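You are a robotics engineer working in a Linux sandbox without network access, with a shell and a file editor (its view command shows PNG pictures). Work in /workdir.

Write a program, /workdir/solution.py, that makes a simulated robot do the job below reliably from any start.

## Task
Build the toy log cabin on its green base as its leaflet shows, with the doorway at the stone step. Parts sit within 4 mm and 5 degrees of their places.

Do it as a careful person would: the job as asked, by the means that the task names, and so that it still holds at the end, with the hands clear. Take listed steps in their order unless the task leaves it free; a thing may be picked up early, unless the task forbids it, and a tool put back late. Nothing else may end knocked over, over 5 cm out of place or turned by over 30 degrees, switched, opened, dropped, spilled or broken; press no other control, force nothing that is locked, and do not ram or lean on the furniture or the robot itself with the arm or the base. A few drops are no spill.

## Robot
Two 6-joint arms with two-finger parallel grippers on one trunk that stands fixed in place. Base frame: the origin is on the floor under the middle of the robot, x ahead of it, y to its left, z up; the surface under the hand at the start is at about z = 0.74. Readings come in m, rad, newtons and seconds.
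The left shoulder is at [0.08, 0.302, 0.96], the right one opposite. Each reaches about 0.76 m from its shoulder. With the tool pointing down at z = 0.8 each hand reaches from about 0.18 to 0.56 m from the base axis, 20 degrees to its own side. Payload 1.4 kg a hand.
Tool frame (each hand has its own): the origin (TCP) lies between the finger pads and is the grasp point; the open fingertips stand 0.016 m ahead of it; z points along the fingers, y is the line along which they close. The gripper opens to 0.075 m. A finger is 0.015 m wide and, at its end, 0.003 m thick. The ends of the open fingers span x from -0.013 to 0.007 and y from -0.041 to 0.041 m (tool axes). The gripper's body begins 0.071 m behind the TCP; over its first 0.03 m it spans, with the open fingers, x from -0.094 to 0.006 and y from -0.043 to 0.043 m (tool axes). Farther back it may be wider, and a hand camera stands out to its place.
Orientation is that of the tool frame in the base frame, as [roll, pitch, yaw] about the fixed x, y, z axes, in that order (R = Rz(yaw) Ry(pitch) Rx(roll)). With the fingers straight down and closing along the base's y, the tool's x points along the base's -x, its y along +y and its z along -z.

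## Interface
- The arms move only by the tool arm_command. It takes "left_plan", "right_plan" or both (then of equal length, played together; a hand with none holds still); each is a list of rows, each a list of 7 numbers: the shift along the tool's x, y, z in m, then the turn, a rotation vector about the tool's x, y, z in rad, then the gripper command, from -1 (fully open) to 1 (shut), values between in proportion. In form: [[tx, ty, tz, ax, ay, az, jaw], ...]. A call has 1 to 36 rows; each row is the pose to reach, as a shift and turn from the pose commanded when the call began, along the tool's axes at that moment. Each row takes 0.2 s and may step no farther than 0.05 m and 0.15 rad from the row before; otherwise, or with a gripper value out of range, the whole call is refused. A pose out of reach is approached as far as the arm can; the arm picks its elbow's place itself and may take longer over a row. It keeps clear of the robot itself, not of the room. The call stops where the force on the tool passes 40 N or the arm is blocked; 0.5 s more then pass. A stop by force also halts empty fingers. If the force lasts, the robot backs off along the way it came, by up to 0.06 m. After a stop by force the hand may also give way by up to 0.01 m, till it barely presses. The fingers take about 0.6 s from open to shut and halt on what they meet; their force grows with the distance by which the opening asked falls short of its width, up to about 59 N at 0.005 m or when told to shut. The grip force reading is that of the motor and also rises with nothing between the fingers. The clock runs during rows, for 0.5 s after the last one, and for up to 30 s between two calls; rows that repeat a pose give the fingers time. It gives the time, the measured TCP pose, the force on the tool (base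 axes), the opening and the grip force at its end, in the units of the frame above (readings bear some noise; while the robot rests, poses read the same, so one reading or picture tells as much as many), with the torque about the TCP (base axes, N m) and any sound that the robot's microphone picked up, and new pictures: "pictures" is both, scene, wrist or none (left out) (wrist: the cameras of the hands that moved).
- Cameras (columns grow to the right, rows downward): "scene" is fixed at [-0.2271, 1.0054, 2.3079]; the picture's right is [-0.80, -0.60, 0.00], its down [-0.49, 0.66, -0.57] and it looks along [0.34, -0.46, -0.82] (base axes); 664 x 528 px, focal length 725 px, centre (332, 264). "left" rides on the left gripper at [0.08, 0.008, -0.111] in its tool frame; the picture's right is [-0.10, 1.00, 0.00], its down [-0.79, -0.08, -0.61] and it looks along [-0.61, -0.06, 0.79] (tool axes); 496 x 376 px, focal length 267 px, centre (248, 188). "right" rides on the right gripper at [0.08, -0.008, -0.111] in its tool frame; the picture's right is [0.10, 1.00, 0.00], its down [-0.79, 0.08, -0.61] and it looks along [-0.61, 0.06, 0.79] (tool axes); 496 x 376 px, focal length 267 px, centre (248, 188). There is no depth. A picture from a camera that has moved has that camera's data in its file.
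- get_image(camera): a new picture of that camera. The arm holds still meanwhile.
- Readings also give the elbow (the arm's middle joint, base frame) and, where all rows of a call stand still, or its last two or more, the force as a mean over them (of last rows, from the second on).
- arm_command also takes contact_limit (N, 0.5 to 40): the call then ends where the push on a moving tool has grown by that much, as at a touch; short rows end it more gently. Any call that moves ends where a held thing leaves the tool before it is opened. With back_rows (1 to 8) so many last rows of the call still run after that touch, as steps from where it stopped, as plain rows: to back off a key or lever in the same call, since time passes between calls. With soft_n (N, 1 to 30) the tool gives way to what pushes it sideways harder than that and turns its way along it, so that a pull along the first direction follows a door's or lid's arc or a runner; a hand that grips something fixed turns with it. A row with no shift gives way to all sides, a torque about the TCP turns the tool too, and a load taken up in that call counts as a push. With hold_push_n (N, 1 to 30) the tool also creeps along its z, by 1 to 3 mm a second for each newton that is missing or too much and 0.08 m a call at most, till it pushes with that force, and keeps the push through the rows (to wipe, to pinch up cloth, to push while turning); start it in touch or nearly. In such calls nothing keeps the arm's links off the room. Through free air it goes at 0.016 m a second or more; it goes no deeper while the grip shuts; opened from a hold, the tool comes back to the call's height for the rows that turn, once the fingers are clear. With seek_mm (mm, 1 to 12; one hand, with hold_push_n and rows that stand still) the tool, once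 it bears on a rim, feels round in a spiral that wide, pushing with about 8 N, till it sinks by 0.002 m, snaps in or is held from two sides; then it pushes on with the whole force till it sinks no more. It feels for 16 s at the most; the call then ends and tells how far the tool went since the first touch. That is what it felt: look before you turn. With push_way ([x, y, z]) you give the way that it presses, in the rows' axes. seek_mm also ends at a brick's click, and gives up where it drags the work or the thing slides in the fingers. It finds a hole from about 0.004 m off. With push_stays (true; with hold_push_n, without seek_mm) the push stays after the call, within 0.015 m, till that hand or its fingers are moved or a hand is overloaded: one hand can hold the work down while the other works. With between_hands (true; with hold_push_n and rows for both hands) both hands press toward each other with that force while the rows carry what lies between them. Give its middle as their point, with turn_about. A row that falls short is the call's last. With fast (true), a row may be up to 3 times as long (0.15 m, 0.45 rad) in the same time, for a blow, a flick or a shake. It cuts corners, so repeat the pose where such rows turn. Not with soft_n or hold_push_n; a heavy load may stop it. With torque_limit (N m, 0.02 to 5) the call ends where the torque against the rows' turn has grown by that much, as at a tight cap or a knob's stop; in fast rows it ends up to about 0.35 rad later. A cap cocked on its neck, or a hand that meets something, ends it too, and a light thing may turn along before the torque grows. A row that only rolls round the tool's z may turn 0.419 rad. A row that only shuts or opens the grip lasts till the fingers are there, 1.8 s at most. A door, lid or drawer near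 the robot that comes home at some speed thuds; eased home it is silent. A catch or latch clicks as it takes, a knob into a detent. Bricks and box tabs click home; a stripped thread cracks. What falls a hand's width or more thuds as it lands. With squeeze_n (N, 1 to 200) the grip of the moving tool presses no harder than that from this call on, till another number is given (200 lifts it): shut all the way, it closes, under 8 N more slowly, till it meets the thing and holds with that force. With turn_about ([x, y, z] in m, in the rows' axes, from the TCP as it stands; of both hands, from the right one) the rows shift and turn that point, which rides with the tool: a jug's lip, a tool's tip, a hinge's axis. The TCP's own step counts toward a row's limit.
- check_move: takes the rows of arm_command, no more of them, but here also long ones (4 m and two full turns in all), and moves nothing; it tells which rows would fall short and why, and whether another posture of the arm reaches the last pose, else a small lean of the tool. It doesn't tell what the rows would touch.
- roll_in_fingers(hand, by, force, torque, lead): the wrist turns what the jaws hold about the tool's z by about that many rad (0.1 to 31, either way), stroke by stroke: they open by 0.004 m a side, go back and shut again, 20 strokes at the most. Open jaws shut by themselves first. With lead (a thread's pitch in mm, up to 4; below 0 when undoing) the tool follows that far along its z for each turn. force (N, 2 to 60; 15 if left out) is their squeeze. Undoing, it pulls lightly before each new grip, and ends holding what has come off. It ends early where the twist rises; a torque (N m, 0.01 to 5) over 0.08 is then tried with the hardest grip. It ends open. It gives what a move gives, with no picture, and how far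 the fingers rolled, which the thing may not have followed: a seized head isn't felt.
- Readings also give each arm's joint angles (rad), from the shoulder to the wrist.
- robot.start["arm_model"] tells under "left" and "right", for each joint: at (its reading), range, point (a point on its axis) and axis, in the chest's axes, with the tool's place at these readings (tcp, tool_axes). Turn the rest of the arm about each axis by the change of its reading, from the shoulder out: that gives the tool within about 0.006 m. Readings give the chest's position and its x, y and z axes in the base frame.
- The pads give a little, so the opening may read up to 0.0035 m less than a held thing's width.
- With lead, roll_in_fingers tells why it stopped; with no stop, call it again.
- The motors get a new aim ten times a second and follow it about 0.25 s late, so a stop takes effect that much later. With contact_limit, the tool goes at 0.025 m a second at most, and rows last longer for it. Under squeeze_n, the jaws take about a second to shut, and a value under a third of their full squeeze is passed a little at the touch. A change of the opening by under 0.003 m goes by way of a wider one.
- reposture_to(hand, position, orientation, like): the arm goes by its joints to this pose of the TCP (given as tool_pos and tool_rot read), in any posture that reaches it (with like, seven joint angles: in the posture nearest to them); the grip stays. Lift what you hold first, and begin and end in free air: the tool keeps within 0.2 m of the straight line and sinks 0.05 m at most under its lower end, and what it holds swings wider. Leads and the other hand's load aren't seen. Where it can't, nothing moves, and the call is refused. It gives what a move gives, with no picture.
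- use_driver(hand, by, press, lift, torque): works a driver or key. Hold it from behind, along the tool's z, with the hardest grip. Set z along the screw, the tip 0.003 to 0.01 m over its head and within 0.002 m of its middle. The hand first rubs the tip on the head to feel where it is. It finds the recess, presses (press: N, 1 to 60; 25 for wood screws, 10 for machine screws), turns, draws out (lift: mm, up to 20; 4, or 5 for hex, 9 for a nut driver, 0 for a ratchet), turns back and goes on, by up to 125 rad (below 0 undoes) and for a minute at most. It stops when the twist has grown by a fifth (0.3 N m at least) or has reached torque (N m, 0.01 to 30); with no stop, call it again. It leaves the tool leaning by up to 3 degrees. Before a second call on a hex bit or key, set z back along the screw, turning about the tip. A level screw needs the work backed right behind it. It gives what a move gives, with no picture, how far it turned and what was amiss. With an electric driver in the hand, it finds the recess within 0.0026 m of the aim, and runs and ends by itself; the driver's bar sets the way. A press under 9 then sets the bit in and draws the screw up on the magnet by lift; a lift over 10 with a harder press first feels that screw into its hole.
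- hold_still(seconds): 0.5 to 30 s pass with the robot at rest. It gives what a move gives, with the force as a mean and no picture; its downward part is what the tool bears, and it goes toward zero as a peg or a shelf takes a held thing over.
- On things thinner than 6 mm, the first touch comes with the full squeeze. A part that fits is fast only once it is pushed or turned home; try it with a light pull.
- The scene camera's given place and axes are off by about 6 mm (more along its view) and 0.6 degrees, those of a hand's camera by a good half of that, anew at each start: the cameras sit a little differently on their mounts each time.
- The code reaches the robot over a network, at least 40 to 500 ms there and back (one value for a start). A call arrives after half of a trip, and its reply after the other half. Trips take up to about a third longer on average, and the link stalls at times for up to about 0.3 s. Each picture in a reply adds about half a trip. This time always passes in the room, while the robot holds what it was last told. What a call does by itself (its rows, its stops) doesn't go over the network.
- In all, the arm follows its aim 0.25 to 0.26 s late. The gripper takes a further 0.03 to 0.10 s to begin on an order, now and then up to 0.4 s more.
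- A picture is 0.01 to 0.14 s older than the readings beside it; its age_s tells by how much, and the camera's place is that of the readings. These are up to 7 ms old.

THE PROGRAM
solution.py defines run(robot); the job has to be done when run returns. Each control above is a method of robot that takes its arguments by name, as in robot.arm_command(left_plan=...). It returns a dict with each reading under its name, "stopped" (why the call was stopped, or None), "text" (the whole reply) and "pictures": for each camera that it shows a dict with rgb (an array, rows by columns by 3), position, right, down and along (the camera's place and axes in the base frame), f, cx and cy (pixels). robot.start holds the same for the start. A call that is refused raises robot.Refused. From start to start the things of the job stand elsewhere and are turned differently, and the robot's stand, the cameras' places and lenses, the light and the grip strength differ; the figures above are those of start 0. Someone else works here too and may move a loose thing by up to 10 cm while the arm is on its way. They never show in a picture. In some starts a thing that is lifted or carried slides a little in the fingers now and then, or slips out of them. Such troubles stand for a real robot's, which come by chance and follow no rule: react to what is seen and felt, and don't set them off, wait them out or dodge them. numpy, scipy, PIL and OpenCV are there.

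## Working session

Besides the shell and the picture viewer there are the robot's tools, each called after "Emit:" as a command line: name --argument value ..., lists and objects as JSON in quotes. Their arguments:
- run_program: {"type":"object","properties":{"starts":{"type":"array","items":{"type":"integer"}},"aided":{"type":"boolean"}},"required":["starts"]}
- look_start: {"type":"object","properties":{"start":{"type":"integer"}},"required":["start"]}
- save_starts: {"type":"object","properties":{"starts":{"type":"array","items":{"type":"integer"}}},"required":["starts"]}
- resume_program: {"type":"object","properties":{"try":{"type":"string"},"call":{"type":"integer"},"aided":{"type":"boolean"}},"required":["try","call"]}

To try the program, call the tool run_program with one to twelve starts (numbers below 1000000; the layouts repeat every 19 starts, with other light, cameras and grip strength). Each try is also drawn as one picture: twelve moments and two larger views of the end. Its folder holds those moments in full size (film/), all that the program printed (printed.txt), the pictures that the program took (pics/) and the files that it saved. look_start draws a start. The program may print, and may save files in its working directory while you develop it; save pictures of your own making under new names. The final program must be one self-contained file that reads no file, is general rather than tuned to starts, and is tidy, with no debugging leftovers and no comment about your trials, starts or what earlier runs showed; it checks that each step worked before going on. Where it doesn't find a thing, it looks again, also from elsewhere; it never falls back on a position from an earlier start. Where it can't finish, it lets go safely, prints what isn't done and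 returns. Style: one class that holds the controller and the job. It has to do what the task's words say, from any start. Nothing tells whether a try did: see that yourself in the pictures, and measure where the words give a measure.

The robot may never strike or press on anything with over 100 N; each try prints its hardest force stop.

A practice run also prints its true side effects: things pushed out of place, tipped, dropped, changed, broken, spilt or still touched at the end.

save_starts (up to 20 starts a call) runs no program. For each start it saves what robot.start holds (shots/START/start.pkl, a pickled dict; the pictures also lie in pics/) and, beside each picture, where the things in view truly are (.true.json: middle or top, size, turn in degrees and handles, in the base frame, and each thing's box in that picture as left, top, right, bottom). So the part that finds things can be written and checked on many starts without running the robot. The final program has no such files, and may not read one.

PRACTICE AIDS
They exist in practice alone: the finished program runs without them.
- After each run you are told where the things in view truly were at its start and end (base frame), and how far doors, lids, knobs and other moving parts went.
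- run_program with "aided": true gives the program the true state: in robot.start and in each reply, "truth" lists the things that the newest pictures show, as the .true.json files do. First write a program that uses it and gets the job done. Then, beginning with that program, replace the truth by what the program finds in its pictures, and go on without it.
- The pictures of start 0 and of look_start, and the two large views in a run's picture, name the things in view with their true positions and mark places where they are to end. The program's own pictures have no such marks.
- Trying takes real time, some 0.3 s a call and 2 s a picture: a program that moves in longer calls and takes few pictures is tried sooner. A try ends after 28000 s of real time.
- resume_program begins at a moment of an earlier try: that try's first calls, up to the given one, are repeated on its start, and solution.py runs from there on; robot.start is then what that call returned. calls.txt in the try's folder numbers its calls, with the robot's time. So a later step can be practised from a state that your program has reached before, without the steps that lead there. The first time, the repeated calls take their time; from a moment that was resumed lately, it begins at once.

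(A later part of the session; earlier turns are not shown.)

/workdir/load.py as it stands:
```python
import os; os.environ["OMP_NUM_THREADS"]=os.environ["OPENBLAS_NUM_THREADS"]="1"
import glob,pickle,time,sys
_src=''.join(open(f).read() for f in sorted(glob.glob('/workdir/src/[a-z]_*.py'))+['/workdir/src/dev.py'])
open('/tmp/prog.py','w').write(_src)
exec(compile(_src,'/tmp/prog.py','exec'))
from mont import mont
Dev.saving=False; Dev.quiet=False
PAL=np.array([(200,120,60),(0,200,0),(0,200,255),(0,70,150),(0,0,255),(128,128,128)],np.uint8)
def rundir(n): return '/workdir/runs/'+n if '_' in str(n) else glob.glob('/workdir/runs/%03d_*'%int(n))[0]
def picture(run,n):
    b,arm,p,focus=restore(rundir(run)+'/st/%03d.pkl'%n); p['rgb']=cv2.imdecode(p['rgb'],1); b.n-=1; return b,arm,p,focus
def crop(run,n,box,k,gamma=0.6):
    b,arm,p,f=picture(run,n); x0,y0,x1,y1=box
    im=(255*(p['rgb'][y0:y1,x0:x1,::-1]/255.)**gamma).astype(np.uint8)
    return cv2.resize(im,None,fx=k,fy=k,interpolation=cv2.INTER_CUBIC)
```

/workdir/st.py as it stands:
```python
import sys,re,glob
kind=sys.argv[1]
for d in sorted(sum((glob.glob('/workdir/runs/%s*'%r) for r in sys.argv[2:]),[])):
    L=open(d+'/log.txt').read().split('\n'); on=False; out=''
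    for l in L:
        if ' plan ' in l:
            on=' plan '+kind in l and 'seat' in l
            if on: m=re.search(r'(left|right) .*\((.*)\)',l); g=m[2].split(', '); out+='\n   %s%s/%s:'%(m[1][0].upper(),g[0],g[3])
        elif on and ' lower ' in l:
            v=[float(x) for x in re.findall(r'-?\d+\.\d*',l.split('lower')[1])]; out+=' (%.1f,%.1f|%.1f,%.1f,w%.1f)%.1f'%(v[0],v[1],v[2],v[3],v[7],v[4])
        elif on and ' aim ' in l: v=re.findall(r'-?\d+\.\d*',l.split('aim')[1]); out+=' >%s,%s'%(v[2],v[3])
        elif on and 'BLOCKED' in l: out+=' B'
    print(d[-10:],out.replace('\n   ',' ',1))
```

```bash
cd /workdir; cat rg.py; ls runs; for s in 87 91; do echo == $s; python3 rg.py 028_start$s | cut -c1-170 | head -70; done
```

```text
from load import *
import re
for run in sys.argv[1:]:
    on=False; print('==',run)
    for l in open(rundir(run)+'/log.txt'):
        w=l.split()
        if w[2]=='plan':
            on=w[3]=='ridge' and 'seat' in l
            if on: print(l.strip())
        if on and w[2]=='seated': print('     ',l.strip()[:110])
        if on and w[2]=='lower':
            n=int(w[1][1:]); b,arm,p,f=picture(run,n); b.quiet=True; b.observe(arm,p,f)
            B=inv(b.place(b.base)); gs=sorted([q for q in b.parts if q.kind=='gable' and q.seat],key=lambda q:q.due[0,3])
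            r=carry(B@b.place(f),FITS['ridge beam']['bearings'])/MM; r=r[r[:,0].argsort()]-[[-55,0,111.3],[55,0,111.3]]
            g=np.array([carry(B@b.place(q),np.array([[0,0,39.1*MM]]))[0]/MM for q in gs])-[[-55,0,111.3],[55,0,111.3]]
            print(w[0],w[1],'gab',g[0],g[1],[round(float(q.support),2) for q in gs],'rid',r[0],r[1],'dx',(r-g)[:,0])
002_start6
003_start10
004_start10
005_start9
006_start9
007_start13
008_start5
009_start5
010_start5
011_start5
012_start3
012_start5
013_start1
013_start3
013_start6
013_start8
014_start1
015_start0
015_start11
015_start12
015_start20
015_start22
015_start25
015_start27
015_start4
016_start27
017_start14
017_start15
017_start16
017_start17
017_start18
017_start2
017_start28
017_start29
017_start30
017_start32
017_start46
017_start7
018_start38
018_start39
018_start40
018_start41
018_start42
018_start43
018_start44
018_start48
018_start49
018_start50
018_start52
018_start54
019_start57
019_start58
019_start59
019_start60
019_start61
019_start62
019_start63
019_start64
019_start65
019_start68
019_start69
019_start71
022_start1027
022_start57
022_start60
022_start61
022_start63
022_start64
024_start57
024_start61
024_start64
025_start2001
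025_start2002
025_start2003
025_start2004
026_start72
026_start73
026_start74
026_start75
026_start76
026_start77
026_start78
026_start79
026_start80
026_start81
026_start82
026_start83
027_start82
028_start84
028_start85
028_start86
028_start87
028_start88
028_start89
028_start90
028_start91
028_start92
028_start93
028_start94
028_start95
== 87
== 028_start87
c345 p150 plan ridge beam left 1.5 [0.663, 0.411] (-14, 0, 0, 30, 0, 0) seat 14
c362 p156 gab [-1.  -0.6  0.2] [-1.3 -1.1  0. ] [0.83, 0.64] rid [-0.1 -1.4  8.3] [-0.1 -1.4  7.4] dx [0.9 1.2]
c370 p158 gab [-0.9 -0.5  0.2] [-1.6 -1.2  0.1] [0.86, 0.67] rid [ 0.  -0.1  6.5] [ 0.  -0.8  6.2] dx [1.  1.6]
c383 p163 gab [-1.  -0.1  0.3] [-2.3 -1.   0.1] [0.84, 0.67] rid [-0.4  0.4  6.3] [-0.4 -0.2  6.7] dx [0.6 1.9]
c391 p166 gab [-1.2  0.1  0.3] [-2.4 -0.9  0.1] [0.84, 0.64] rid [-0.2  0.6  6.6] [-0.2 -0.7  6.1] dx [1.  2.2]
c405 p171 gab [-1.6  0.1  0.3] [-2.7 -0.7  0.1] [0.88, 0.64] rid [-2.3  1.4 15.9] [-2.4  0.1 11.7] dx [-0.8  0.3]
c415 p174 gab [-1.7  0.2  0.3] [-2.7 -0.7  0.1] [0.81, 0.61] rid [ 1.2  0.2 10.2] [ 1.2 -0.7  9.9] dx [2.9 3.9]
c430 p178 gab [-1.9  0.3  0.3] [-1.8 -1.5  0.1] [0.91, 0.56] rid [-0.7  0.7 11.3] [-0.7 -1.3 10.8] dx [1.2 1.2]
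c443 p182 gab [-1.6  0.4  0.3] [-2.3 -2.2  0.1] [0.96, 0.6] rid [2.4 0.1 8.4] [ 2.4 -2.1  9.1] dx [4.  4.7]
c471 p186 gab [-1.1  0.8  0.3] [-1.8 -2.3  0.1] [0.93, 0.65] rid [4.  1.3 7.4] [ 3.9 -1.4  8.8] dx [5.1 5.7]
c479 p190 gab [-0.8  0.8  0.4] [-1.3 -2.3  0.1] [0.96, 0.64] rid [ -17.  -160.2 -106. ] [ -19.3 -138.1 -105.9] dx [-16.2 -18. ]
      c482 p192 seated gable [-2.4 -0.4 -0.7  0.3 -0.  -1.3] [-0.733, -0.668] 0.77
      c482 p192 seated gable [ 2.1 -0.5 -1.3 -0.1 -0.4 -1.6] [-1.435, -0.927] 0.92
c482 p192 plan ridge beam left 2.3 [0.35, 0.04] (-14, 0, 0, 20, 0, 0) seat 14
c506 p199 gab [0.5 1.2 0. ] [ 0.2 -2.6 -0.3] [0.76, 0.67] rid [-0.   0.8 10.5] [-0.1 -3.5  9.4] dx [-0.5 -0.3]
c516 p202 gab [-0.4  0.9 -0. ] [-0.1 -2.6 -0.3] [0.86, 0.69] rid [ 1.   1.7 14.2] [ 0.8 -2.4  8.6] dx [1.4 0.9]
c525 p205 gab [-0.2  0.9 -0. ] [-0.2 -2.6 -0.3] [0.85, 0.68] rid [0.4 0.4 9.5] [ 0.3 -3.1 10. ] dx [0.5 0.6]
c533 p208 gab [-0.3  0.7 -0. ] [-0.1 -2.8 -0.3] [0.73, 0.69] rid [ 1.1 -0.1  6.3] [ 1.1 -3.5  6.8] dx [1.4 1.2]
c539 p210 gab [-0.1  0.7 -0. ] [-0.3 -2.8 -0.3] [0.77, 0.68] rid [0.9 0.9 3.6] [ 0.8 -3.1  4.5] dx [1.  1.1]
c554 p215 gab [-0.3  1.1 -0. ] [-0.2 -2.8 -0.3] [0.86, 0.73] rid [-1.3  1.3  3.9] [-1.4 -2.9  4.7] dx [-1.  -1.2]
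c563 p218 gab [-0.4  1.2 -0. ] [-0.3 -2.6 -0.2] [0.77, 0.71] rid [1.5 1.4 4.1] [ 1.4 -2.4  4.7] dx [1.8 1.7]
c582 p223 gab [-0.3  1.3 -0. ] [-0.3 -2.6 -0.2] [0.84, 0.7] rid [-1.5  0.9  7.1] [-1.5 -2.8  7.1] dx [-1.1 -1.2]
c588 p225 gab [ 0.   1.4 -0. ] [ 0.2 -2.5 -0.2] [0.84, 0.68] rid [-1.1  1.9  4.5] [-1.2 -2.6  4. ] dx [-1.1 -1.4]
c596 p229 gab [-0.1  1.4  0. ] [-0.  -2.5 -0.2] [0.77, 0.68] rid [  20.4 -172.5 -105. ] [  18.2 -150.4 -105.7] dx [20.6 18.2]
      c599 p231 seated gable [-2.3 -1.  -1.   0.3 -0.1 -2.2] [-1.362, -1.269] 0.79
      c599 p231 seated gable [ 2.8 -1.5 -1.7 -0.2 -0.4 -1. ] [-1.693, -1.183] 0.87
      c600 p232 seated gable [ 2.6 -1.6 -1.5  0.3 -0.2 -0.8] [-1.433, -1.196] 0.86
c600 p232 plan ridge beam left 4.3 [0.351, -0.002] (-14, 0, 0, 20, 0, 0) seat 14
c618 p238 gab [ 1.   1.4 -0.1] [ 0.2 -2.3 -0.1] [0.74, 0.65] rid [1.  0.6 5.8] [ 0.9 -3.3  3.6] dx [0.  0.7]
c635 p242 gab [ 0.2  1.5 -0.1] [-0.1 -2.4 -0.2] [0.79, 0.73] rid [ 0.6  0.6 -1.4] [ 0.6 -3.1 -0.8] dx [0.4 0.7]
      c639 p244 seated ridge beam [-0.5  0.5 -0.7 -0.4  0.2 -0.6] [-0.457, -0.844] 0.78
      c640 p245 seated ridge beam [-0.9 -0.1 -0.5 -0.1  0.  -0.6] [-0.505, -0.504] 0.72
== 91
== 028_start91
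c301 p137 plan ridge beam right 0.3 [0.426, 0.12] (-14, 0, 0, 20, 0, 0) seat 14
c315 p142 gab [-0.9 -0.6  0.1] [-1.   0.8  0. ] [0.44, 0.73] rid [-0.3 -1.3  6.8] [-0.3  0.2  7.8] dx [0.6 0.7]
c322 p144 gab [-0.9 -0.5  0.1] [-1.1  0.8  0. ] [0.45, 0.68] rid [-0.5 -0.8  3.7] [-0.5  0.5  5.1] dx [0.4 0.6]
c330 p147 gab [-0.8 -0.1  0.1] [-0.9  1.1  0.1] [0.45, 0.66] rid [-1.8  0.2  4.9] [-1.8  1.8  5.6] dx [-1.  -0.9]
c345 p151 gab [-0.7  0.1  0.1] [-0.6  1.4  0.1] [0.36, 0.6] rid [1.  0.2 5. ] [1.  1.5 5.4] dx [1.7 1.6]
c354 p154 gab [-0.5  0.2  0.1] [-0.5  1.5  0. ] [0.36, 0.65] rid [ 2.2 -0.4  8.2] [2.2 1.1 7.6] dx [2.7 2.7]
c360 p156 gab [-0.4  0.2  0.1] [-0.5  1.1  0. ] [0.34, 0.62] rid [2.2 0.3 5. ] [2.2 0.5 5. ] dx [2.6 2.7]
c369 p159 gab [-0.4 -0.2  0.1] [-0.4  0.2  0.1] [0.3, 0.57] rid [-1.1 -0.2  5.1] [-1.1  0.3  4.4] dx [-0.7 -0.7]
c379 p162 gab [-0.3 -0.2  0.1] [-0.3  0.5  0.1] [0.4, 0.62] rid [-2.   0.1  5. ] [-2.   0.7  5.3] dx [-1.7 -1.6]
c388 p166 gab [-0.2 -0.8  0.1] [-0.2 -0.5  0. ] [0.35, 0.59] rid [ 0.3 -1.6  6. ] [ 0.3 -1.6  6.7] dx [0.4 0.5]
c395 p168 gab [ 0.1 -0.8  0.1] [-0.2 -0.7  0. ] [0.35, 0.6] rid [-0.3 -1.5  1.4] [-0.3 -1.1  2.2] dx [-0.3 -0.1]
      c400 p171 seated ridge beam [-2.2 -1.2  1.2  0.   3.7 -0.5] [4.771, -2.391] 0.84
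      c401 p172 seated ridge beam [-2.3 -0.6  1.8  1.4  3.1 -0.2] [4.804, -1.151] 0.64
c401 p172 plan ridge beam right 0.0 [0.469, -0.079] (-14, 0, 0, 10, 0, 0) seat 14
c421 p178 gab [ 1.5  0.2 -0.1] [ 0.7 -0.8 -0.1] [0.61, 0.72] rid [ 1.8 -0.5  9.3] [ 1.8 -1.4 10.8] dx [0.3 1. ]
c429 p181 gab [ 1.7  0.3 -0.1] [ 0.6 -0.8 -0.1] [0.57, 0.71] rid [ 3.7  0.5 13.9] [ 3.7 -0.4 15.2] dx [2.  3.1]
c436 p184 gab [ 1.8  0.4 -0.1] [ 0.7 -0.7 -0.1] [0.6, 0.66] rid [ 3.9  0.9 14.6] [ 3.9 -0.3 14.5] dx [2.2 3.2]
c441 p186 gab [ 1.9  0.4 -0.2] [ 0.9 -0.7 -0.1] [0.59, 0.65] rid [ 2.  -0.6  9.7] [ 2.  -2.   8.9] dx [0.1 1.1]
c460 p191 gab [ 2.1  0.4 -0.2] [ 0.9 -0.9 -0.1] [0.58, 0.56] rid [ 4.4  1.2 14.9] [ 4.4  0.1 14.7] dx [2.3 3.5]
c484 p196 gab [ 2.1  0.4 -0.2] [ 1.1 -0.8 -0.1] [0.59, 0.66] rid [ 5.2  0.8 13.3] [ 5.2 -0.5 15.2] dx [3.1 4.1]
c507 p201 gab [ 2.1  0.3 -0.3] [ 1.3 -1.1 -0.1] [0.62, 0.69] rid [ 2.8 -0.8  9.2] [ 2.8 -2.3  7.8] dx [0.8 1.5]
c516 p204 gab [ 1.3 -0.4 -0.3] [ 1.1 -1.6 -0.1] [0.74, 0.62] rid [ 1.3 -1.   1.7] [ 1.3 -2.7  0.2] dx [-0.1  0.1]
      c524 p208 seated ridge beam [-0.8  1.5 -0.6  0.7  0.2  0.1] [-0.318, -0.752] 0.9
      c525 p209 seated ridge beam [-0.9  0.8 -1.6  1.3 -0.1  0.3] [-1.67, -1.414] 0.68
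c731 p266 plan ridge beam right 0.0 [0.47, -0.082] (-14, 0, 0, 10, 0, 0) seat 14
c749 p272 gab [ 1.2 -2.3 -0.6] [ 2.2 -2.5 -0.6] [0.56, 0.69] rid [ 2.2 -3.3  7.9] [ 2.2 -3.2 10. ] dx [1. 0.]
c758 p275 gab [ 1.3 -2.8 -0.6] [ 2.  -3.1 -0.5] [0.66, 0.68] rid [ 2.7 -3.8  8.2] [ 2.7 -3.9  8.5] dx [1.4 0.7]
c764 p277 gab [ 1.3 -3.1 -0.5] [ 2.1 -3.2 -0.5] [0.65, 0.72] rid [ 1.7 -3.4  4.5] [ 1.7 -3.9  3.5] dx [ 0.4 -0.4]
c772 p280 gab [ 1.2 -3.4 -0.5] [ 2.  -3.4 -0.5] [0.6, 0.66] rid [ 3.1 -4.1  7. ] [ 3.1 -4.4  7.5] dx [1.9 1.1]
c778 p282 gab [ 1.  -3.5 -0.5] [ 1.6 -2.8 -0.5] [0.61, 0.63] rid [ 1.4 -4.   0.2] [ 1.4 -3.4 -1.1] dx [ 0.4 -0.2]
      c784 p285 seated ridge beam [-0.   1.3 -0.7  0.7  0.1  0.1] [-0.311, -0.586] 0.87
      c785 p286 seated ridge beam [-0.6  0.9 -1.7  1.5 -1.1  0.9] [-2.604, -0.469] 0.72
```

```bash
cd /workdir; cat src/g_move.py; grep -n "gable\|ridge" src/a_geometry.py src/e_class.py src/f_look.py src/i_plan.py
```

```text
    # Moving. Paths are planned in true joint angles.

    def solve(self, arm, hands, bend=LEAST_BEND):
        """The true joint angles that bring the hand to these poses, and whether they do."""
        return inverse(arm.chain, inv(self.local(arm.parent)) @ hands @ inv(self.local(arm.hand)), bend)

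    def hand_at(self, arm, angles):
        return self.local(arm.parent) @ forward(arm.chain, angles)[0] @ self.local(arm.hand)

    def reading_for(self, arm, angles, lag):
        return angles - self.errors(arm, angles - self.errors(arm, angles, lag)[0], lag)[0]

    def take_readings(self, arm, angles):
        turn, arm.angles = angles - arm.angles, angles
        arm.lag = np.clip(arm.lag + turn / PLAY, -1, 1)
        kept, drift = np.exp(-norm(turn) / 0.4), slice(arm.slot.stop - 6, arm.slot.stop)
        self.mean[drift] *= kept
        self.cov[drift] *= kept
        self.cov[:, drift] *= kept
        self.cov[drift, drift] += np.diag(DRIFT ** 2) * (1 - kept ** 2)

    def send(self, arm, commands, opening=None, **options):
        """Plays joint commands as rows; a new opening comes with the last. Gives the last reply.

        Rows count from the pose last commanded. A call that is cut short leaves that pose unknown,
        so it is then set anew; a stop also takes the other hand's command back to where that hand is.
        """
        for first in range(0, len(commands), 36):
            tools = forward(arm.chain, np.array([arm.command, *commands[first:first + 36]]))[0]
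            rows = np.c_[twist_to(tools[0], tools[1:]), np.full(len(tools) - 1, 1 - 2 * arm.opening / OPEN)]
            last = first + 36 >= len(commands)
            if last and opening is not None:
                arm.opening, rows[-1, 6] = opening, 1 - 2 * opening / OPEN
            reply = self.robot.arm_command(**{arm.name + '_plan': rows.tolist()}, **(options if last else {}))
            arm.command = commands[first:first + 36][-1]
            if reply['stopped'] or 'out of reach' in reply['text']:
                self.note('STOP', reply['stopped'], [l for l in reply['text'].split('\n') if 'reach' in l])  # DEV
                return {**self.reanchor(arm, reply), 'stopped': reply['stopped'] or 'out of reach'}
        return reply

    def reanchor(self, arm, reply):
        for each in self.arms if reply['stopped'] else [arm]:
            each.command = joint_readings(each.chain, reply, each.name)
        with suppress(self.robot.Refused):
            reply = self.robot.reposture_to(hand=arm.name, position=reply[arm.name + '_tool_pos'],
                                            orientation=reply[arm.name + '_tool_rot'],
                                            like=reply[arm.name + '_joint angles'])
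        return reply

    def read(self, reply):
        for arm in self.arms:
            arm.width = reply[arm.name + '_width']
            self.take_readings(arm, joint_readings(arm.chain, reply, arm.name))

    def drive(self, arm, path, step=STRIDE, look=True, focus=None, free=True):
        """Moves through joint angles, making up for friction and backlash, and then looks.

        Joints that are to stay get a command in the middle of their dead band, where they don't creep.
        """
        commands, corners = [arm.command], []
        here, lag, way = self.true_angles(arm), arm.lag, np.zeros(6)
        for there in path:
            way = np.where(abs(there - here) > 1e-4, np.sign(there - here), way)
            lag = np.where(way, way, lag)
            lead = way * (dead_band(arm.chain, there) + np.where(way > 0, *arm.push)) - SAG
            if step < STRIDE:
                commands += joint_steps(arm.chain, commands[-1], self.reading_for(arm, here, lag) + lead, STRIDE)
            corners.append(self.reading_for(arm, there, lag))
            commands += joint_steps(arm.chain, commands[-1], corners[-1] + lead, step)
            here = there
        rest = max(2 - len(commands), min(1 + look * (1 + (here[2] < TRAVEL_BEND)), len(commands) // 4))
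        reply = self.send(arm, commands[1:] + commands[-1:] * rest, **({'pictures': 'wrist'} if look else {}))
        for corner in corners[:-1] if not reply['stopped'] else ():
            self.take_readings(arm, corner)
        self.read(reply)
        self.note('drive', len(commands) - 1 + rest, way.astype(int), (arm.angles - corners[-1]) * abs(way) * 1000, reply['stopped'] or '')  # DEV
        if step == STRIDE or reply['stopped']:
            arm.push = arm.push / 2
        elif free:
            self.learn(arm, way, arm.angles - corners[-1])
        if arm.held and (not holds(arm.held.grip, arm.width, MM) or 'left the tool' in (reply['stopped'] or '')):
            raise Slipped
        if look:
            pictures = reply.get('pictures') or self.robot.get_image(camera=arm.name)['pictures']
            self.observe(arm, pictures[arm.name], focus)
        return not reply['stopped']

    def learn(self, arm, way, miss):
        """Adapts to the joints' friction. A stretched elbow also shows how far out the command really lies."""
        arm.push = np.clip(arm.push - 0.5 * miss * way * np.array([way > 0, way < 0]), -0.005, 0.01)
        if arm.angles[2] < TRAVEL_BEND:
            arm.command = arm.command + FOLD * 0.4 * (np.clip(miss[2], -0.03, 0.03) - np.clip(miss[2], -0.004, 0.004))

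    def relax(self, arm, **options):
        self.drive(arm, [self.true_angles(arm)], CREEP, **options)

    def set_fingers(self, arm, opening):
        slack = joint_steps(arm.chain, arm.command, arm.angles - SAG, STRIDE) or [arm.command]
        self.read(self.send(arm, slack + slack[-1:], opening, squeeze_n=SQUEEZE))

    def joint_twists(self, arm, frame):
        """A frame's twist for each joint's turn, as columns."""
        return adjoint(inv(self.place(frame)) @ self.place(arm)) @ forward(arm.chain, self.true_angles(arm))[1]

    def nudge(self, arm, frame, goal, gauge, caution):
        """Brings a frame nearer to a goal, by those joints that do more good than their jitter harms."""
        in_tool = inv(self.place(arm)) @ self.place(frame)
        used = np.array(list(product((0, 1), repeat=6)))[:, None]
        there = np.tile(self.true_angles(arm), (len(used), 1))
        low, high = joint_limits(arm.chain)
        for _ in range(2):
            tools, twists, _ = forward(arm.chain, there)
            miss = gauge @ twist_to(self.local(arm.parent) @ tools @ in_tool, goal)[..., None]
            effects = gauge @ adjoint(inv(in_tool)) @ twists * used
            rows = np.swapaxes(effects, 1, 2)
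            turns = np.linalg.solve(rows @ effects + 100 * np.eye(6), rows @ miss)
            turns = np.clip(there + turns[..., 0], low - 0.025, high + 0.025) - there
            there = there + turns
        left = miss - effects @ turns[..., None]
        best = ((left ** 2).sum((1, 2)) + caution * ((effects * jitter(there[0])) ** 2).sum((1, 2))).argmin()
        return best > 0 and self.drive(arm, [there[best]], CREEP, look=False)

    def misfit(self, frame, goal, gauge):
        """How far a frame is from a goal. A gauge turns a twist into shares of what is allowed."""
        self.note('miss', twist_to(self.place(frame), goal) / UNIT, (gauge @ twist_to(self.place(frame), goal)))  # DEV
        return abs(gauge @ twist_to(self.place(frame), goal)).max()

    def settle(self, arm, frame, goal, gauge, tries):
        """Nudges a frame to a goal by the arm's readings alone. Says whether the arm has moved."""
        for done in range(tries):
            if self.misfit(frame, goal, gauge) < 1 + done / 15:
                return done > 0
            if not self.nudge(arm, frame, goal, gauge, 0.25 if done < tries - 2 else 1):
                return done > 0
        return True

    def steer(self, arm, frame, goal, gauge, focus):
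        """Settles and looks till a frame is seen at its goal, which is asked for anew after each look.

        Gives the misfit that is left.
        """
        for done in range(3):
            if self.misfit(frame, goal(), gauge) < 1.2 + done / 8 or self.apart(frame, goal()):
                break
            if not self.settle(arm, frame, goal(), gauge, 7):
                break
            self.relax(arm, focus=focus)
        return self.misfit(frame, goal(), gauge)

    def apart(self, frame, goal):
        """Whether a frame is too far from a goal to be nudged there."""
        return (abs(twist_to(self.place(frame), goal)) > spread(40, 40, 40, 20, 20, 20)).any()

    def hand_cloud(self, arm, opening):
        """The balls that stand for a hand and what it holds."""
        held = [carry_balls(self.local(arm.held), part_balls(arm.held.solid))] if arm.held else []
        return np.vstack([hand_balls(round(opening, 3)), *held])

    def obstacles(self, skip=None, seat=None):
        """What stands on the table now, or what will stand there when a seat's turn has come."""
        things = [part for part in self.things() if part is not skip and part.parent in (None, self.base)]
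        built = []
        if seat:
            turn = self.seats.index(seat)
            wanted = ('base', *[later.kind for later in self.seats[turn + 1:]])
            things = [part for part in things if part.kind.endswith(wanted) and part.parent is None]
            built = [(SHAPES[done.kind], self.place(self.base) @ done.place) for done in self.seats[:turn]]
        return [(part.solid, self.place(part)) for part in things] + built

    def room(self, arm, angles, opening, obstacles, loaded=True):
        """How much room an arm has at each of these postures; the fingers may come closest."""
        hands, wrist = self.hand_at(arm, angles), forward(arm.chain, angles)[2][..., 3:5, :]
        wrist = np.concatenate([carry(self.local(arm.parent), wrist), np.full((len(angles), 2, 1), 0.05)], -1)
        cloud = self.hand_cloud(arm, opening) if loaded else hand_balls(opening)
        balls = np.concatenate([carry_balls(hands, cloud), wrist], 1)
        gaps = np.minimum(room_between(balls, obstacles), room_between(balls, self.fixtures) - 0.004)
        y, z, radius = np.moveaxis(balls[..., 1:], -1, 0)
        gaps = np.minimum(gaps, np.minimum(y - self.sides[0], self.sides[1] - y) - radius)
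        gaps = np.minimum(gaps, np.minimum(y * arm.side + 0.27, z - TABLE_Z + np.where(radius, 0.008, 0.02)) - radius)
        return (gaps - 0.006 * (radius > 0)).min(1)

    def has_room(self, arm, hand, skip=None):
        """Whether a hand pose is in reach and clear of all but one part."""
        angles = self.solve(arm, hand[None])[0]
        return (norm(twist_to(self.hand_at(arm, angles[0]), hand)[:3]) < 0.004
                and self.room(arm, angles, max(arm.opening, arm.width), self.obstacles(skip))[0] > -0.002)

    def route(self, arm, hand):
        """The lowest path to a hand pose that keeps well over all that stands on the table."""
        opening, obstacles = max(arm.opening, arm.width), self.obstacles()
        goal = self.solve(arm, hand)[0]
        ends = self.hand_at(arm, np.array([self.true_angles(arm), goal]))
        x, y, z, radius = np.moveaxis(carry_balls(ends, self.hand_cloud(arm, opening)), -1, 0)
        near = norm(ends[0, :2, 3] - ends[1, :2, 3]) < 0.03 and norm(twist_to(*ends)[3:]) < 0.3
        floor = ends[:, 2, 3].max() if near else TABLE_Z + 0.064 + (ends[:, 2, 3] - z.min(1)).max()
        _, side, top = SHAPES['robot'].high
        under = (z - radius < top) & (abs(y) - radius < side)
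        ends[:, 0, 3] += np.maximum(0, (SHAPES['robot'].high[0] + 0.015 + radius - x) * under).max(1)
        bend, lows = LEAST_BEND if near else TRAVEL_BEND, self.solve(arm, ends)[0]
        wanted = np.full(7, 0.008 if near else 0.024 if arm.held else 0.016)
        wanted[[0, -1]] = np.minimum(wanted[0], self.room(arm, lows, opening, obstacles) - 0.002)
        routes = []
        for pull, height in product((0, 0.06, 0.14), floor + np.arange(0, 0.17, 0.02)):
            tops = ends.copy()
            tops[:, 2, 3] = np.maximum(ends[:, 2, 3], height)
            highs = self.solve(arm, tops)[0]
            vias = self.hand_at(arm, np.linspace(*self.solve(arm, tops, bend)[0], 4))
            vias[:, 2, 3] = np.linspace(*tops[:, 2, 3], 4)
            vias[:, 0, 3] -= np.clip(vias[:, 0, 3] - 0.42, 0, pull)
            path = np.vstack([lows[0], highs[0], self.solve(arm, vias, bend)[0], highs[1], lows[1]])
            rooms = self.room(arm, np.linspace(path[:-1], path[1:], 7).reshape(-1, 6), opening, obstacles)
            routes.append((np.maximum(wanted - rooms.reshape(7, -1), 0).sum(), path))
            if routes[-1][0] == 0:
                break
        path = np.vstack([min(routes, key=lambda route: route[0])[1], goal])
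        self.note('travel', len(routes), round(min(route[0] for route in routes) * 1000))  # DEV
        for i in reversed(range(len(path) - 1)):
            path[i] = np.where(abs(path[i] - path[i + 1]) < 0.01, path[i + 1], path[i])
        return path

    def travel(self, arm, hand, **options):
        """Takes a hand to a pose, with the other one out of the way. After a stop it tries once more, slowly."""
        for other in self.arms:
            if other is not arm and not other.parked:
                self.park(other)
        arm.parked = False
        return any(self.drive(arm, self.route(arm, hand), step, **options) for step in (STRIDE, STRIDE / 2))

    def park(self, arm):
        for height in (0.96, 1.02):
            hand = hand_pose((0.26, arm.side * 0.36, height), 10 * arm.side)
            arm.parked = arm.parked or self.drive(arm, self.route(arm, hand), look=False)
        if not arm.parked:
            raise GiveUp(f'the {arm.name} arm is stuck')
src/a_geometry.py:159:def gable_shape():
src/a_geometry.py:170:def ridge_shape():
src/a_geometry.py:210:          'short log': shape(log_pieces(27, [0])), 'gable': gable_shape(), 'ridge beam': ridge_shape(),
src/a_geometry.py:219:         for kind, middle, roll in (('gable', 25, 90), ('ridge beam', 11, 90), ('chimney', 15, 85.4))}
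```

```bash
cd /workdir; sed -n 125,222p src/a_geometry.py; python3 st.py ridge 028 | head -150
```

```text
    hulls = hulls or [box_round(pieces)]
    corners = np.unique(np.vstack([p.corners for p in pieces]).round(6), axis=0)
    bulk = corners[depth_in(hulls[0], corners) > -0.1 * MM]
    low, high = corners.min(0), corners.max(0)
    return Record(pieces=pieces, hulls=hulls, corners=corners, bulk=bulk, low=low, high=high,
                  edges=np.vstack([p.edges for p in pieces]), colour=pieces[0].colour,
                  symmetries=turned('z', np.arange(turns) * 360 / turns))


def depth_in(part, points):
    """How deep each point lies inside a convex piece; below zero outside."""
    return (part.offsets - points @ part.normals.T).min(-1)


def log_pieces(half, notches, axis=0, at=(0, 0, 0), bottom=-99):
    """A round log with flats, and with notches from above and below."""
    cuts = [-half, *[notch + side for notch in notches for side in both(11.25)], half]
    pieces = []
    for i, span in enumerate(zip(cuts, cuts[1:])):
        top, corners = (4.75, 5) if i % 2 else (9.5, 9)
        angles = np.linspace(*np.arcsin(np.array([max(-top, bottom), top]) / 10.45), corners)
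        side = 10.45 * np.c_[np.cos(angles), np.sin(angles)]
        pieces.append(prism(np.vstack([side, side[::-1] * [-1, 1]]), axis, span, WOOD, at))
    return pieces


def base_shape():
    plate = block(both(110), (-105, 85), (0, 20), GREEN)
    step = block(both(21.5), (-73.6, -54.4), (20, 26), STONE)
    path = block(both(12), (-104, -73.6), (20, 21), HIDDEN)
    sills = [log_pieces(67, both(40), 1, (x, 0, 22.2), -2.2) for x in both(55)]
    return shape([plate, step, path, *sills[0], *sills[1]], [plate, step, *map(box_round, sills)])


def gable_shape():
    slope = [(6.8, 4), (66.2, 4), (66.2, 15), (6.8, 49.4)]
    lip = [(66.2, 4), (76, 4), (76, 18.5), (70, 21.7), (66.2, 15)]
    foot = [(51.3, 0), (76, 0), (76, 4), (51.3, 4)]
    pieces = [block(both(6.8), both(8.9), (4, 39.1), BROWN), block(both(28.7), both(8.9), (0, 4), BROWN)]
    pieces += [prism(np.array(outline) * [side, 1], 1, both(8.9), BROWN)
               for side in both(1) for outline in (slope, lip, foot)]
    half = np.array([(76, 0), (76, 19), (70, 22), (7, 50)])
    return shape(pieces, [prism(np.vstack([half, half[::-1] * [-1, 1]]), 1, both(8.9), HIDDEN)])


def ridge_shape():
    beam = [block(both(82), both(6), (3.8, 21.7), BROWN)]
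    beam += [block(x, both(6), (0, 3.8), BROWN) for x in ((-82, -65.5), both(44.5), (65.5, 82))]
    peg = block(both(3.3), both(3.3), (21.7, 33.5), BROWN)
    return shape([*beam, peg], [box_round(beam), peg])


def roof_shape():
    ribs = [block((x - 2.7, x + 2.7), both(33.25), (4.8, 12.1), RED) for x in range(-76, 77, 38)]
    cleats = [block((x - 3.5, x + 3.5), both(27.6), (-6.4, 0), RED) for x in both(39.7)]
    return shape([block(both(82), both(33.25), (0, 4.8), RED), *ribs, *cleats])


def chimney_shape():
    pieces, cap = [block(both(10.9), both(10.9), (0, 25.9), GREY)], (25.9, 30.5)
    for rim in ((4.15, 13), (-13, -4.15)):
        pieces += [block(rim, both(13), cap, GREY), block(both(4.15), rim, cap, GREY)]
    return shape(pieces, turns=4)


def stand_shape(outline, half):
    solid = [prism(outline, 1, both(half), HIDDEN)]
    return shape(solid, solid)


def shape_at(frame, solid):
    def piece_at(part):
        corners, normals = carry(frame, part.corners), part.normals @ frame[:3, :3].T
        edges = np.hstack([carry(frame, part.edges[:, :2]), part.edges[:, 2:] @ frame[:3, :3].T])
        return Record(corners=corners, normals=normals, edges=edges, colour=part.colour,
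                      offsets=(normals @ corners.T).max(1))

    return shape([*map(piece_at, solid.pieces)], [*map(piece_at, solid.hulls)], turns=1)


def upright_kind(kind):
    return kind.split('fallen ')[-1]


SHAPES = {'long log': shape(log_pieces(82, both(55))), 'medium log': shape(log_pieces(67, both(40))),
          'short log': shape(log_pieces(27, [0])), 'gable': gable_shape(), 'ridge beam': ridge_shape(),
          'roof panel': roof_shape(), 'chimney': chimney_shape(), 'base': base_shape(),
          'leaflet': stand_shape([(0, 0), (300, 0), (150, 285)], 215),
          'unseen': stand_shape([(0, 0), (600, 0), (160, 300)], 400),
          'robot': shape([block((-200, 170), both(440), (795, 855), HIDDEN)])}

# A part that has fallen on its side is a shape of its own, with its top toward +y. A log may also rest halfway.
LOGS = ['long log', 'medium log', 'short log']
FALLS = {'fallen ' + kind: pose((0, -middle * MM, 0)) @ turned('x', -roll)
         for kind, middle, roll in (('gable', 25, 90), ('ridge beam', 11, 90), ('chimney', 15, 85.4))}
FALLS.update({way + kind: turned('x', -roll) for kind in LOGS for way, roll in (('fallen ', 76), ('half fallen ', 42))})
SHAPES.update({kind: shape_at(frame, SHAPES[upright_kind(kind)]) for kind, frame in FALLS.items()})

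28_start84  L-14/0: (0.5,0.0|-0.5,-0.7,w-0.1)6.6 (0.4,0.3|-0.5,-0.2,w0.1)-1.0
28_start85  L-14/0: (0.3,-0.1|-3.6,-0.6,w0.0)7.5 (0.2,0.0|-0.5,-0.7,w0.0)-0.3
28_start86  L-14/0: (-0.1,-0.3|0.4,-1.1,w-0.3)8.5 (-0.5,0.3|-0.2,0.3,w-0.2)1.5
28_start87  L-14/30: (-0.7,-0.1|-1.0,0.6,w0.2)7.9 (-0.0,0.4|-1.3,-0.3,w0.0)6.3 >1.25,0.0 (-0.7,-0.1|-2.5,-0.6,w0.2)6.5 >-1.5,0.0 (0.4,0.1|-0.0,-0.2,w-0.2)6.3 >2.0,0.0 (-0.0,-0.4|-1.6,-1.2,w-0.3)13.8 >-2.0,0.0 (-0.2,0.0|-1.4,0.0,w0.0)10.1 >2.0,0.0 (0.2,0.2|-3.2,-0.3,w-0.0)11.1 >-2.25,0.25 (0.3,0.2|-2.1,-0.1,w0.2)8.8 (-1.0,-0.1|-3.2,-0.9,w0.2)8.1 >2.0,-0.25 (2.3,1.0|0.9,0.9,w0.1)1.9
   L-14/20: (1.4,0.5|0.4,0.8,w-0.3)10.0 >0.0,-0.25 (-0.5,-0.2|-0.9,-0.1,w-0.2)11.5 >-0.5,0.0 (0.2,-0.0|-0.1,0.4,w-0.0)9.8 >-0.75,0.25 (-0.3,0.2|-0.6,0.5,w0.0)6.6 (0.2,0.2|-0.3,-0.3,w-0.3)4.1 >1.75,-0.5 (-0.3,0.9|-0.7,0.6,w-0.1)4.3 >-2.0,0.5 (0.5,-0.5|0.2,-0.7,w-0.0)4.4 >2.25,-0.5 (-0.6,0.1|-1.1,1.0,w0.1)7.1 (-0.4,0.8|-0.9,0.5,w-0.3)4.3 >-2.25,0.5 (2.1,0.1|1.6,0.4,w0.1)2.5
   L-14/20: (-0.4,-0.2|-0.3,1.0,w-0.1)4.7 (-1.5,0.3|-0.6,1.0,w0.1)-1.1
28_start88  L-14/10: (-0.5,-0.4|-0.8,-0.0,w0.3)8.8 (-0.6,-0.4|-1.3,-1.0,w0.1)7.2 >0.75,0.0 (-0.3,-0.1|-0.3,0.9,w-0.0)2.9 (-0.3,-0.3|0.5,0.3,w0.1)2.0
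28_start89  L-14/0: (-0.6,-0.5|-5.8,-0.4,w0.5)10.5 >0.0,0.25 (-0.2,0.1|-0.5,-1.3,w-0.1)6.2 (0.3,-0.4|-0.5,-1.4,w-0.3)-0.5
28_start90  L-14/20: (-0.1,0.3|-0.3,1.1,w0.1)6.9 (-0.3,0.5|-0.5,1.0,w-0.0)0.2
28_start91  R-14/20: (-0.4,0.2|-0.7,0.7,w0.1)7.3 (-0.1,0.6|-0.5,0.3,w-0.1)4.4 >1.25,0.0 (0.2,-0.5|-0.3,-0.5,w0.2)5.3 >-1.5,0.0 (0.4,0.1|-0.2,-0.1,w-0.0)5.2 >-2.0,0.0 (0.0,0.0|-0.7,0.5,w0.1)7.9 (0.1,0.8|-0.7,0.3,w-0.3)5.0 >1.5,0.0 (-0.3,0.7|-0.8,0.1,w0.0)4.7 >2.25,0.0 (0.1,0.1|-0.6,-0.0,w-0.1)5.2 >-0.5,0.0 (0.3,0.4|-0.0,0.9,w-0.1)6.3 (0.6,0.8|0.7,0.5,w0.1)1.8
   R-14/10: (0.4,0.0|-0.7,0.7,w0.1)10.1 >0.0,0.0 (0.1,0.1|-2.6,-0.4,w0.1)14.6 >-0.25,-0.25 (-0.0,0.1|-2.4,-0.3,w-0.1)14.5 >0.25,0.25 (-0.2,0.3|-0.8,0.9,w-0.1)9.3 >-0.25,-0.75 (-0.2,0.2|-2.6,-0.2,w0.1)14.8 >0.25,0.75 (-1.1,-0.8|-3.9,-1.1,w-0.0)14.3 >0.5,1.0 (-0.5,-0.0|-1.6,0.2,w-0.1)8.5 (-0.6,0.3|-0.5,0.0,w-0.3)1.0
   R-14/10: (-0.7,-0.3|-0.6,0.8,w0.2)9.3 >0.25,0.25 (0.3,0.2|-1.3,0.6,w0.1)8.7 (0.3,0.4|-0.2,0.2,w-0.2)4.3 >-0.75,0.25 (0.4,0.0|-0.8,0.6,w-0.1)7.6 (0.5,-0.3|0.7,0.3,w-0.0)-0.2
28_start92  L-14/30: (0.5,-0.1|0.5,0.6,w0.1)8.4 (-0.1,0.4|-0.2,0.7,w0.2)1.6 >1.25,0.0 (0.1,0.5|0.7,0.2,w0.3)5.8 >-1.5,0.0 (0.7,-0.6|2.0,-1.1,w0.5)8.9 >-2.0,0.0 (0.8,-0.4|1.2,0.5,w0.1)6.8 (0.4,-0.1|5.8,-0.1,w0.2)4.8 >1.75,0.0 (-0.1,-0.1|0.8,0.7,w0.2)6.5 (0.2,-0.2|1.2,-0.1,w0.2)5.6 >-2.25,0.0 B (-0.3,0.5|-0.1,0.2,w-0.3)1.3
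   R-14/30: (-0.3,0.3|-0.4,0.7,w0.3)8.3 (0.1,0.4|-0.4,-0.1,w-0.3)5.0 >-1.25,0.0 (0.3,0.1|0.8,0.7,w0.0)0.4
28_start93  L-14/10: (0.3,0.4|0.1,-0.4,w0.1)6.7 (0.4,-0.1|-0.2,-0.5,w-0.0)0.1
28_start94  R-14/45: (-0.3,0.4|5.0,1.7,w0.1)15.1 >0.0,-0.25 (0.7,-0.2|1.3,-0.3,w-0.2)7.7 (-0.2,0.1|8.0,1.5,w-0.5)3.8 >1.5,-0.25 (0.2,-0.3|4.5,1.1,w-0.3)4.9 >-1.75,-0.25 (0.5,-0.0|1.0,-0.2,w-0.3)8.1 (1.2,-1.2|7.1,0.4,w-0.5)5.2 >-2.0,-0.25 (0.6,0.1|3.5,0.8,w0.1)5.4 >2.0,0.0 (0.1,-0.0|2.5,0.7,w0.0)5.3 >-2.5,-0.25 (-0.1,-0.1|3.2,0.3,w-0.5)10.5 >1.5,-0.25 (-0.7,0.2|5.4,-3.3,w0.4)4.7 >0.0,0.0 (-0.4,-0.5|5.0,-2.7,w0.5)4.7
   R-14/20: (1.1,-0.8|1.0,-1.3,w-0.3)5.9 (0.6,-0.5|1.5,-0.0,w-0.0)4.4 >-1.0,0.0 (0.1,-0.3|1.1,-0.3,w-0.1)4.3 >1.5,0.0 (-0.5,-0.0|-0.2,0.2,w-0.1)4.0 >-1.75,0.0 (0.5,0.3|1.2,-0.9,w-0.2)5.8 (0.2,-0.7|1.2,-0.1,w-0.2)4.4 >2.0,0.0 (0.1,-0.1|0.6,0.1,w0.1)4.7 >-1.75,0.0 (0.3,-0.3|0.8,0.0,w-0.2)4.6 >0.75,0.0 (0.4,-0.2|0.5,-0.9,w-0.1)6.1 (-0.1,-1.0|0.3,-0.7,w-0.2)3.9 >-2.5,0.0 (-1.3,0.4|-0.1,1.5,w-0.3)3.9
   L-14/20: (0.2,-0.1|1.6,-0.4,w-0.0)15.0 >0.0,0.0 (-0.1,0.0|1.3,-0.6,w-0.1)14.8 >0.0,0.0 (-0.3,-0.1|1.3,-0.5,w0.1)15.1 >-0.25,0.5 (0.1,-0.3|0.7,0.7,w0.2)7.4 (0.2,0.2|-0.0,0.8,w0.1)0.7
28_start95  L0/30:
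   L0/30: (-0.2,0.3|-2.7,-0.5,w-0.3)12.3 >0.0,-1.0 (0.1,0.2|0.8,-1.5,w0.3)11.9 >0.0,1.25 (0.0,-0.1|-1.5,-0.6,w-0.1)12.7 >0.0,-1.5 (0.3,0.2|-2.3,-0.7,w-0.1)14.5 >0.0,1.75 (-0.5,-0.1|-3.0,-1.4,w-0.1)14.4 >0.0,0.0 (1.1,0.6|0.4,1.8,w0.1)3.5 (0.2,0.2|-0.8,-1.0,w-0.1)3.9 >-0.25,-2.25 (0.3,-0.2|-2.1,-1.9,w0.1)14.3 >-0.25,0.0 (0.1,0.1|-0.9,0.7,w-0.4)0.1
   R-14/10: (-0.4,-0.2|-1.3,0.0,w0.2)9.6 >0.0,0.25 B (-1.0,-1.0|-0.3,-1.0,w0.5)1.6
   L-14/10: (0.7,0.3|1.6,-0.8,w0.2)8.9 (0.4,-1.0|0.4,-0.7,w0.0)2.1
   L-14/0: (-0.9,0.4|-0.5,0.1,w-0.8)9.4 >0.0,-0.25 (-0.2,0.2|-6.7,1.4,w-0.1)9.1 (0.3,-0.4|-0.2,0.5,w-0.1)4.1 >-0.75,-0.25 (-0.4,-0.3|0.2,0.2,w0.1)4.0 >1.5,-0.25 (-0.1,0.5|0.5,-0.2,w-0.1)8.4 (-1.4,0.1|-0.8,1.2,w-0.1)6.3 >1.75,-0.25 (-0.8,0.1|-0.5,1.3,w-0.0)6.3 >2.25,-0.25 (-1.3,-0.1|-0.4,1.0,w0.1)6.5 >2.5,-0.25 (0.1,0.4|0.4,-0.1,w0.0)7.7 (-0.6,-0.8|0.0,0.5,w0.2)6.7 >-1.75,-0.25 (1.7,3.3|2.2,1.0,w-0.2)3.1
   R-14/20: (-0.3,0.1|-0.4,-0.3,w0.0)9.5 >0.0,0.0 (0.8,0.1|-1.7,1.0,w-0.0)16.5 >0.0,-0.25 (-0.2,-0.1|-0.5,-0.1,w-0.0)6.2 (0.1,-0.5|-0.8,-0.2,w-0.1)5.8 >-1.75,-0.25 (-0.6,0.3|-1.3,0.1,w0.0)8.4 (-0.3,-0.5|-0.7,-0.1,w-0.0)5.2 >1.5,-0.25 (0.4,-0.3|-0.5,-0.1,w0.0)3.7 >-0.5,-0.25 (0.4,0.7|0.1,0.8,w-0.2)4.7 >-1.75,-0.25 (0.1,-0.5|-0.5,-0.4,w-0.0)5.3 (-0.1,-0.6|-0.6,-0.2,w-0.1)5.4 >2.0,0.0 (1.4,-0.1|1.1,-0.2,w-0.1)1.1
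   L-14/0: (-0.2,0.9|-0.1,2.5,w-0.1)14.1 >0.0,-0.25 (-0.4,-0.2|1.2,-0.3,w0.2)8.4 (0.2,-1.0|0.6,-0.1,w-0.3)3.6 >-0.75,0.0 (0.3,0.1|-0.3,-0.5,w-0.2)1.1
```

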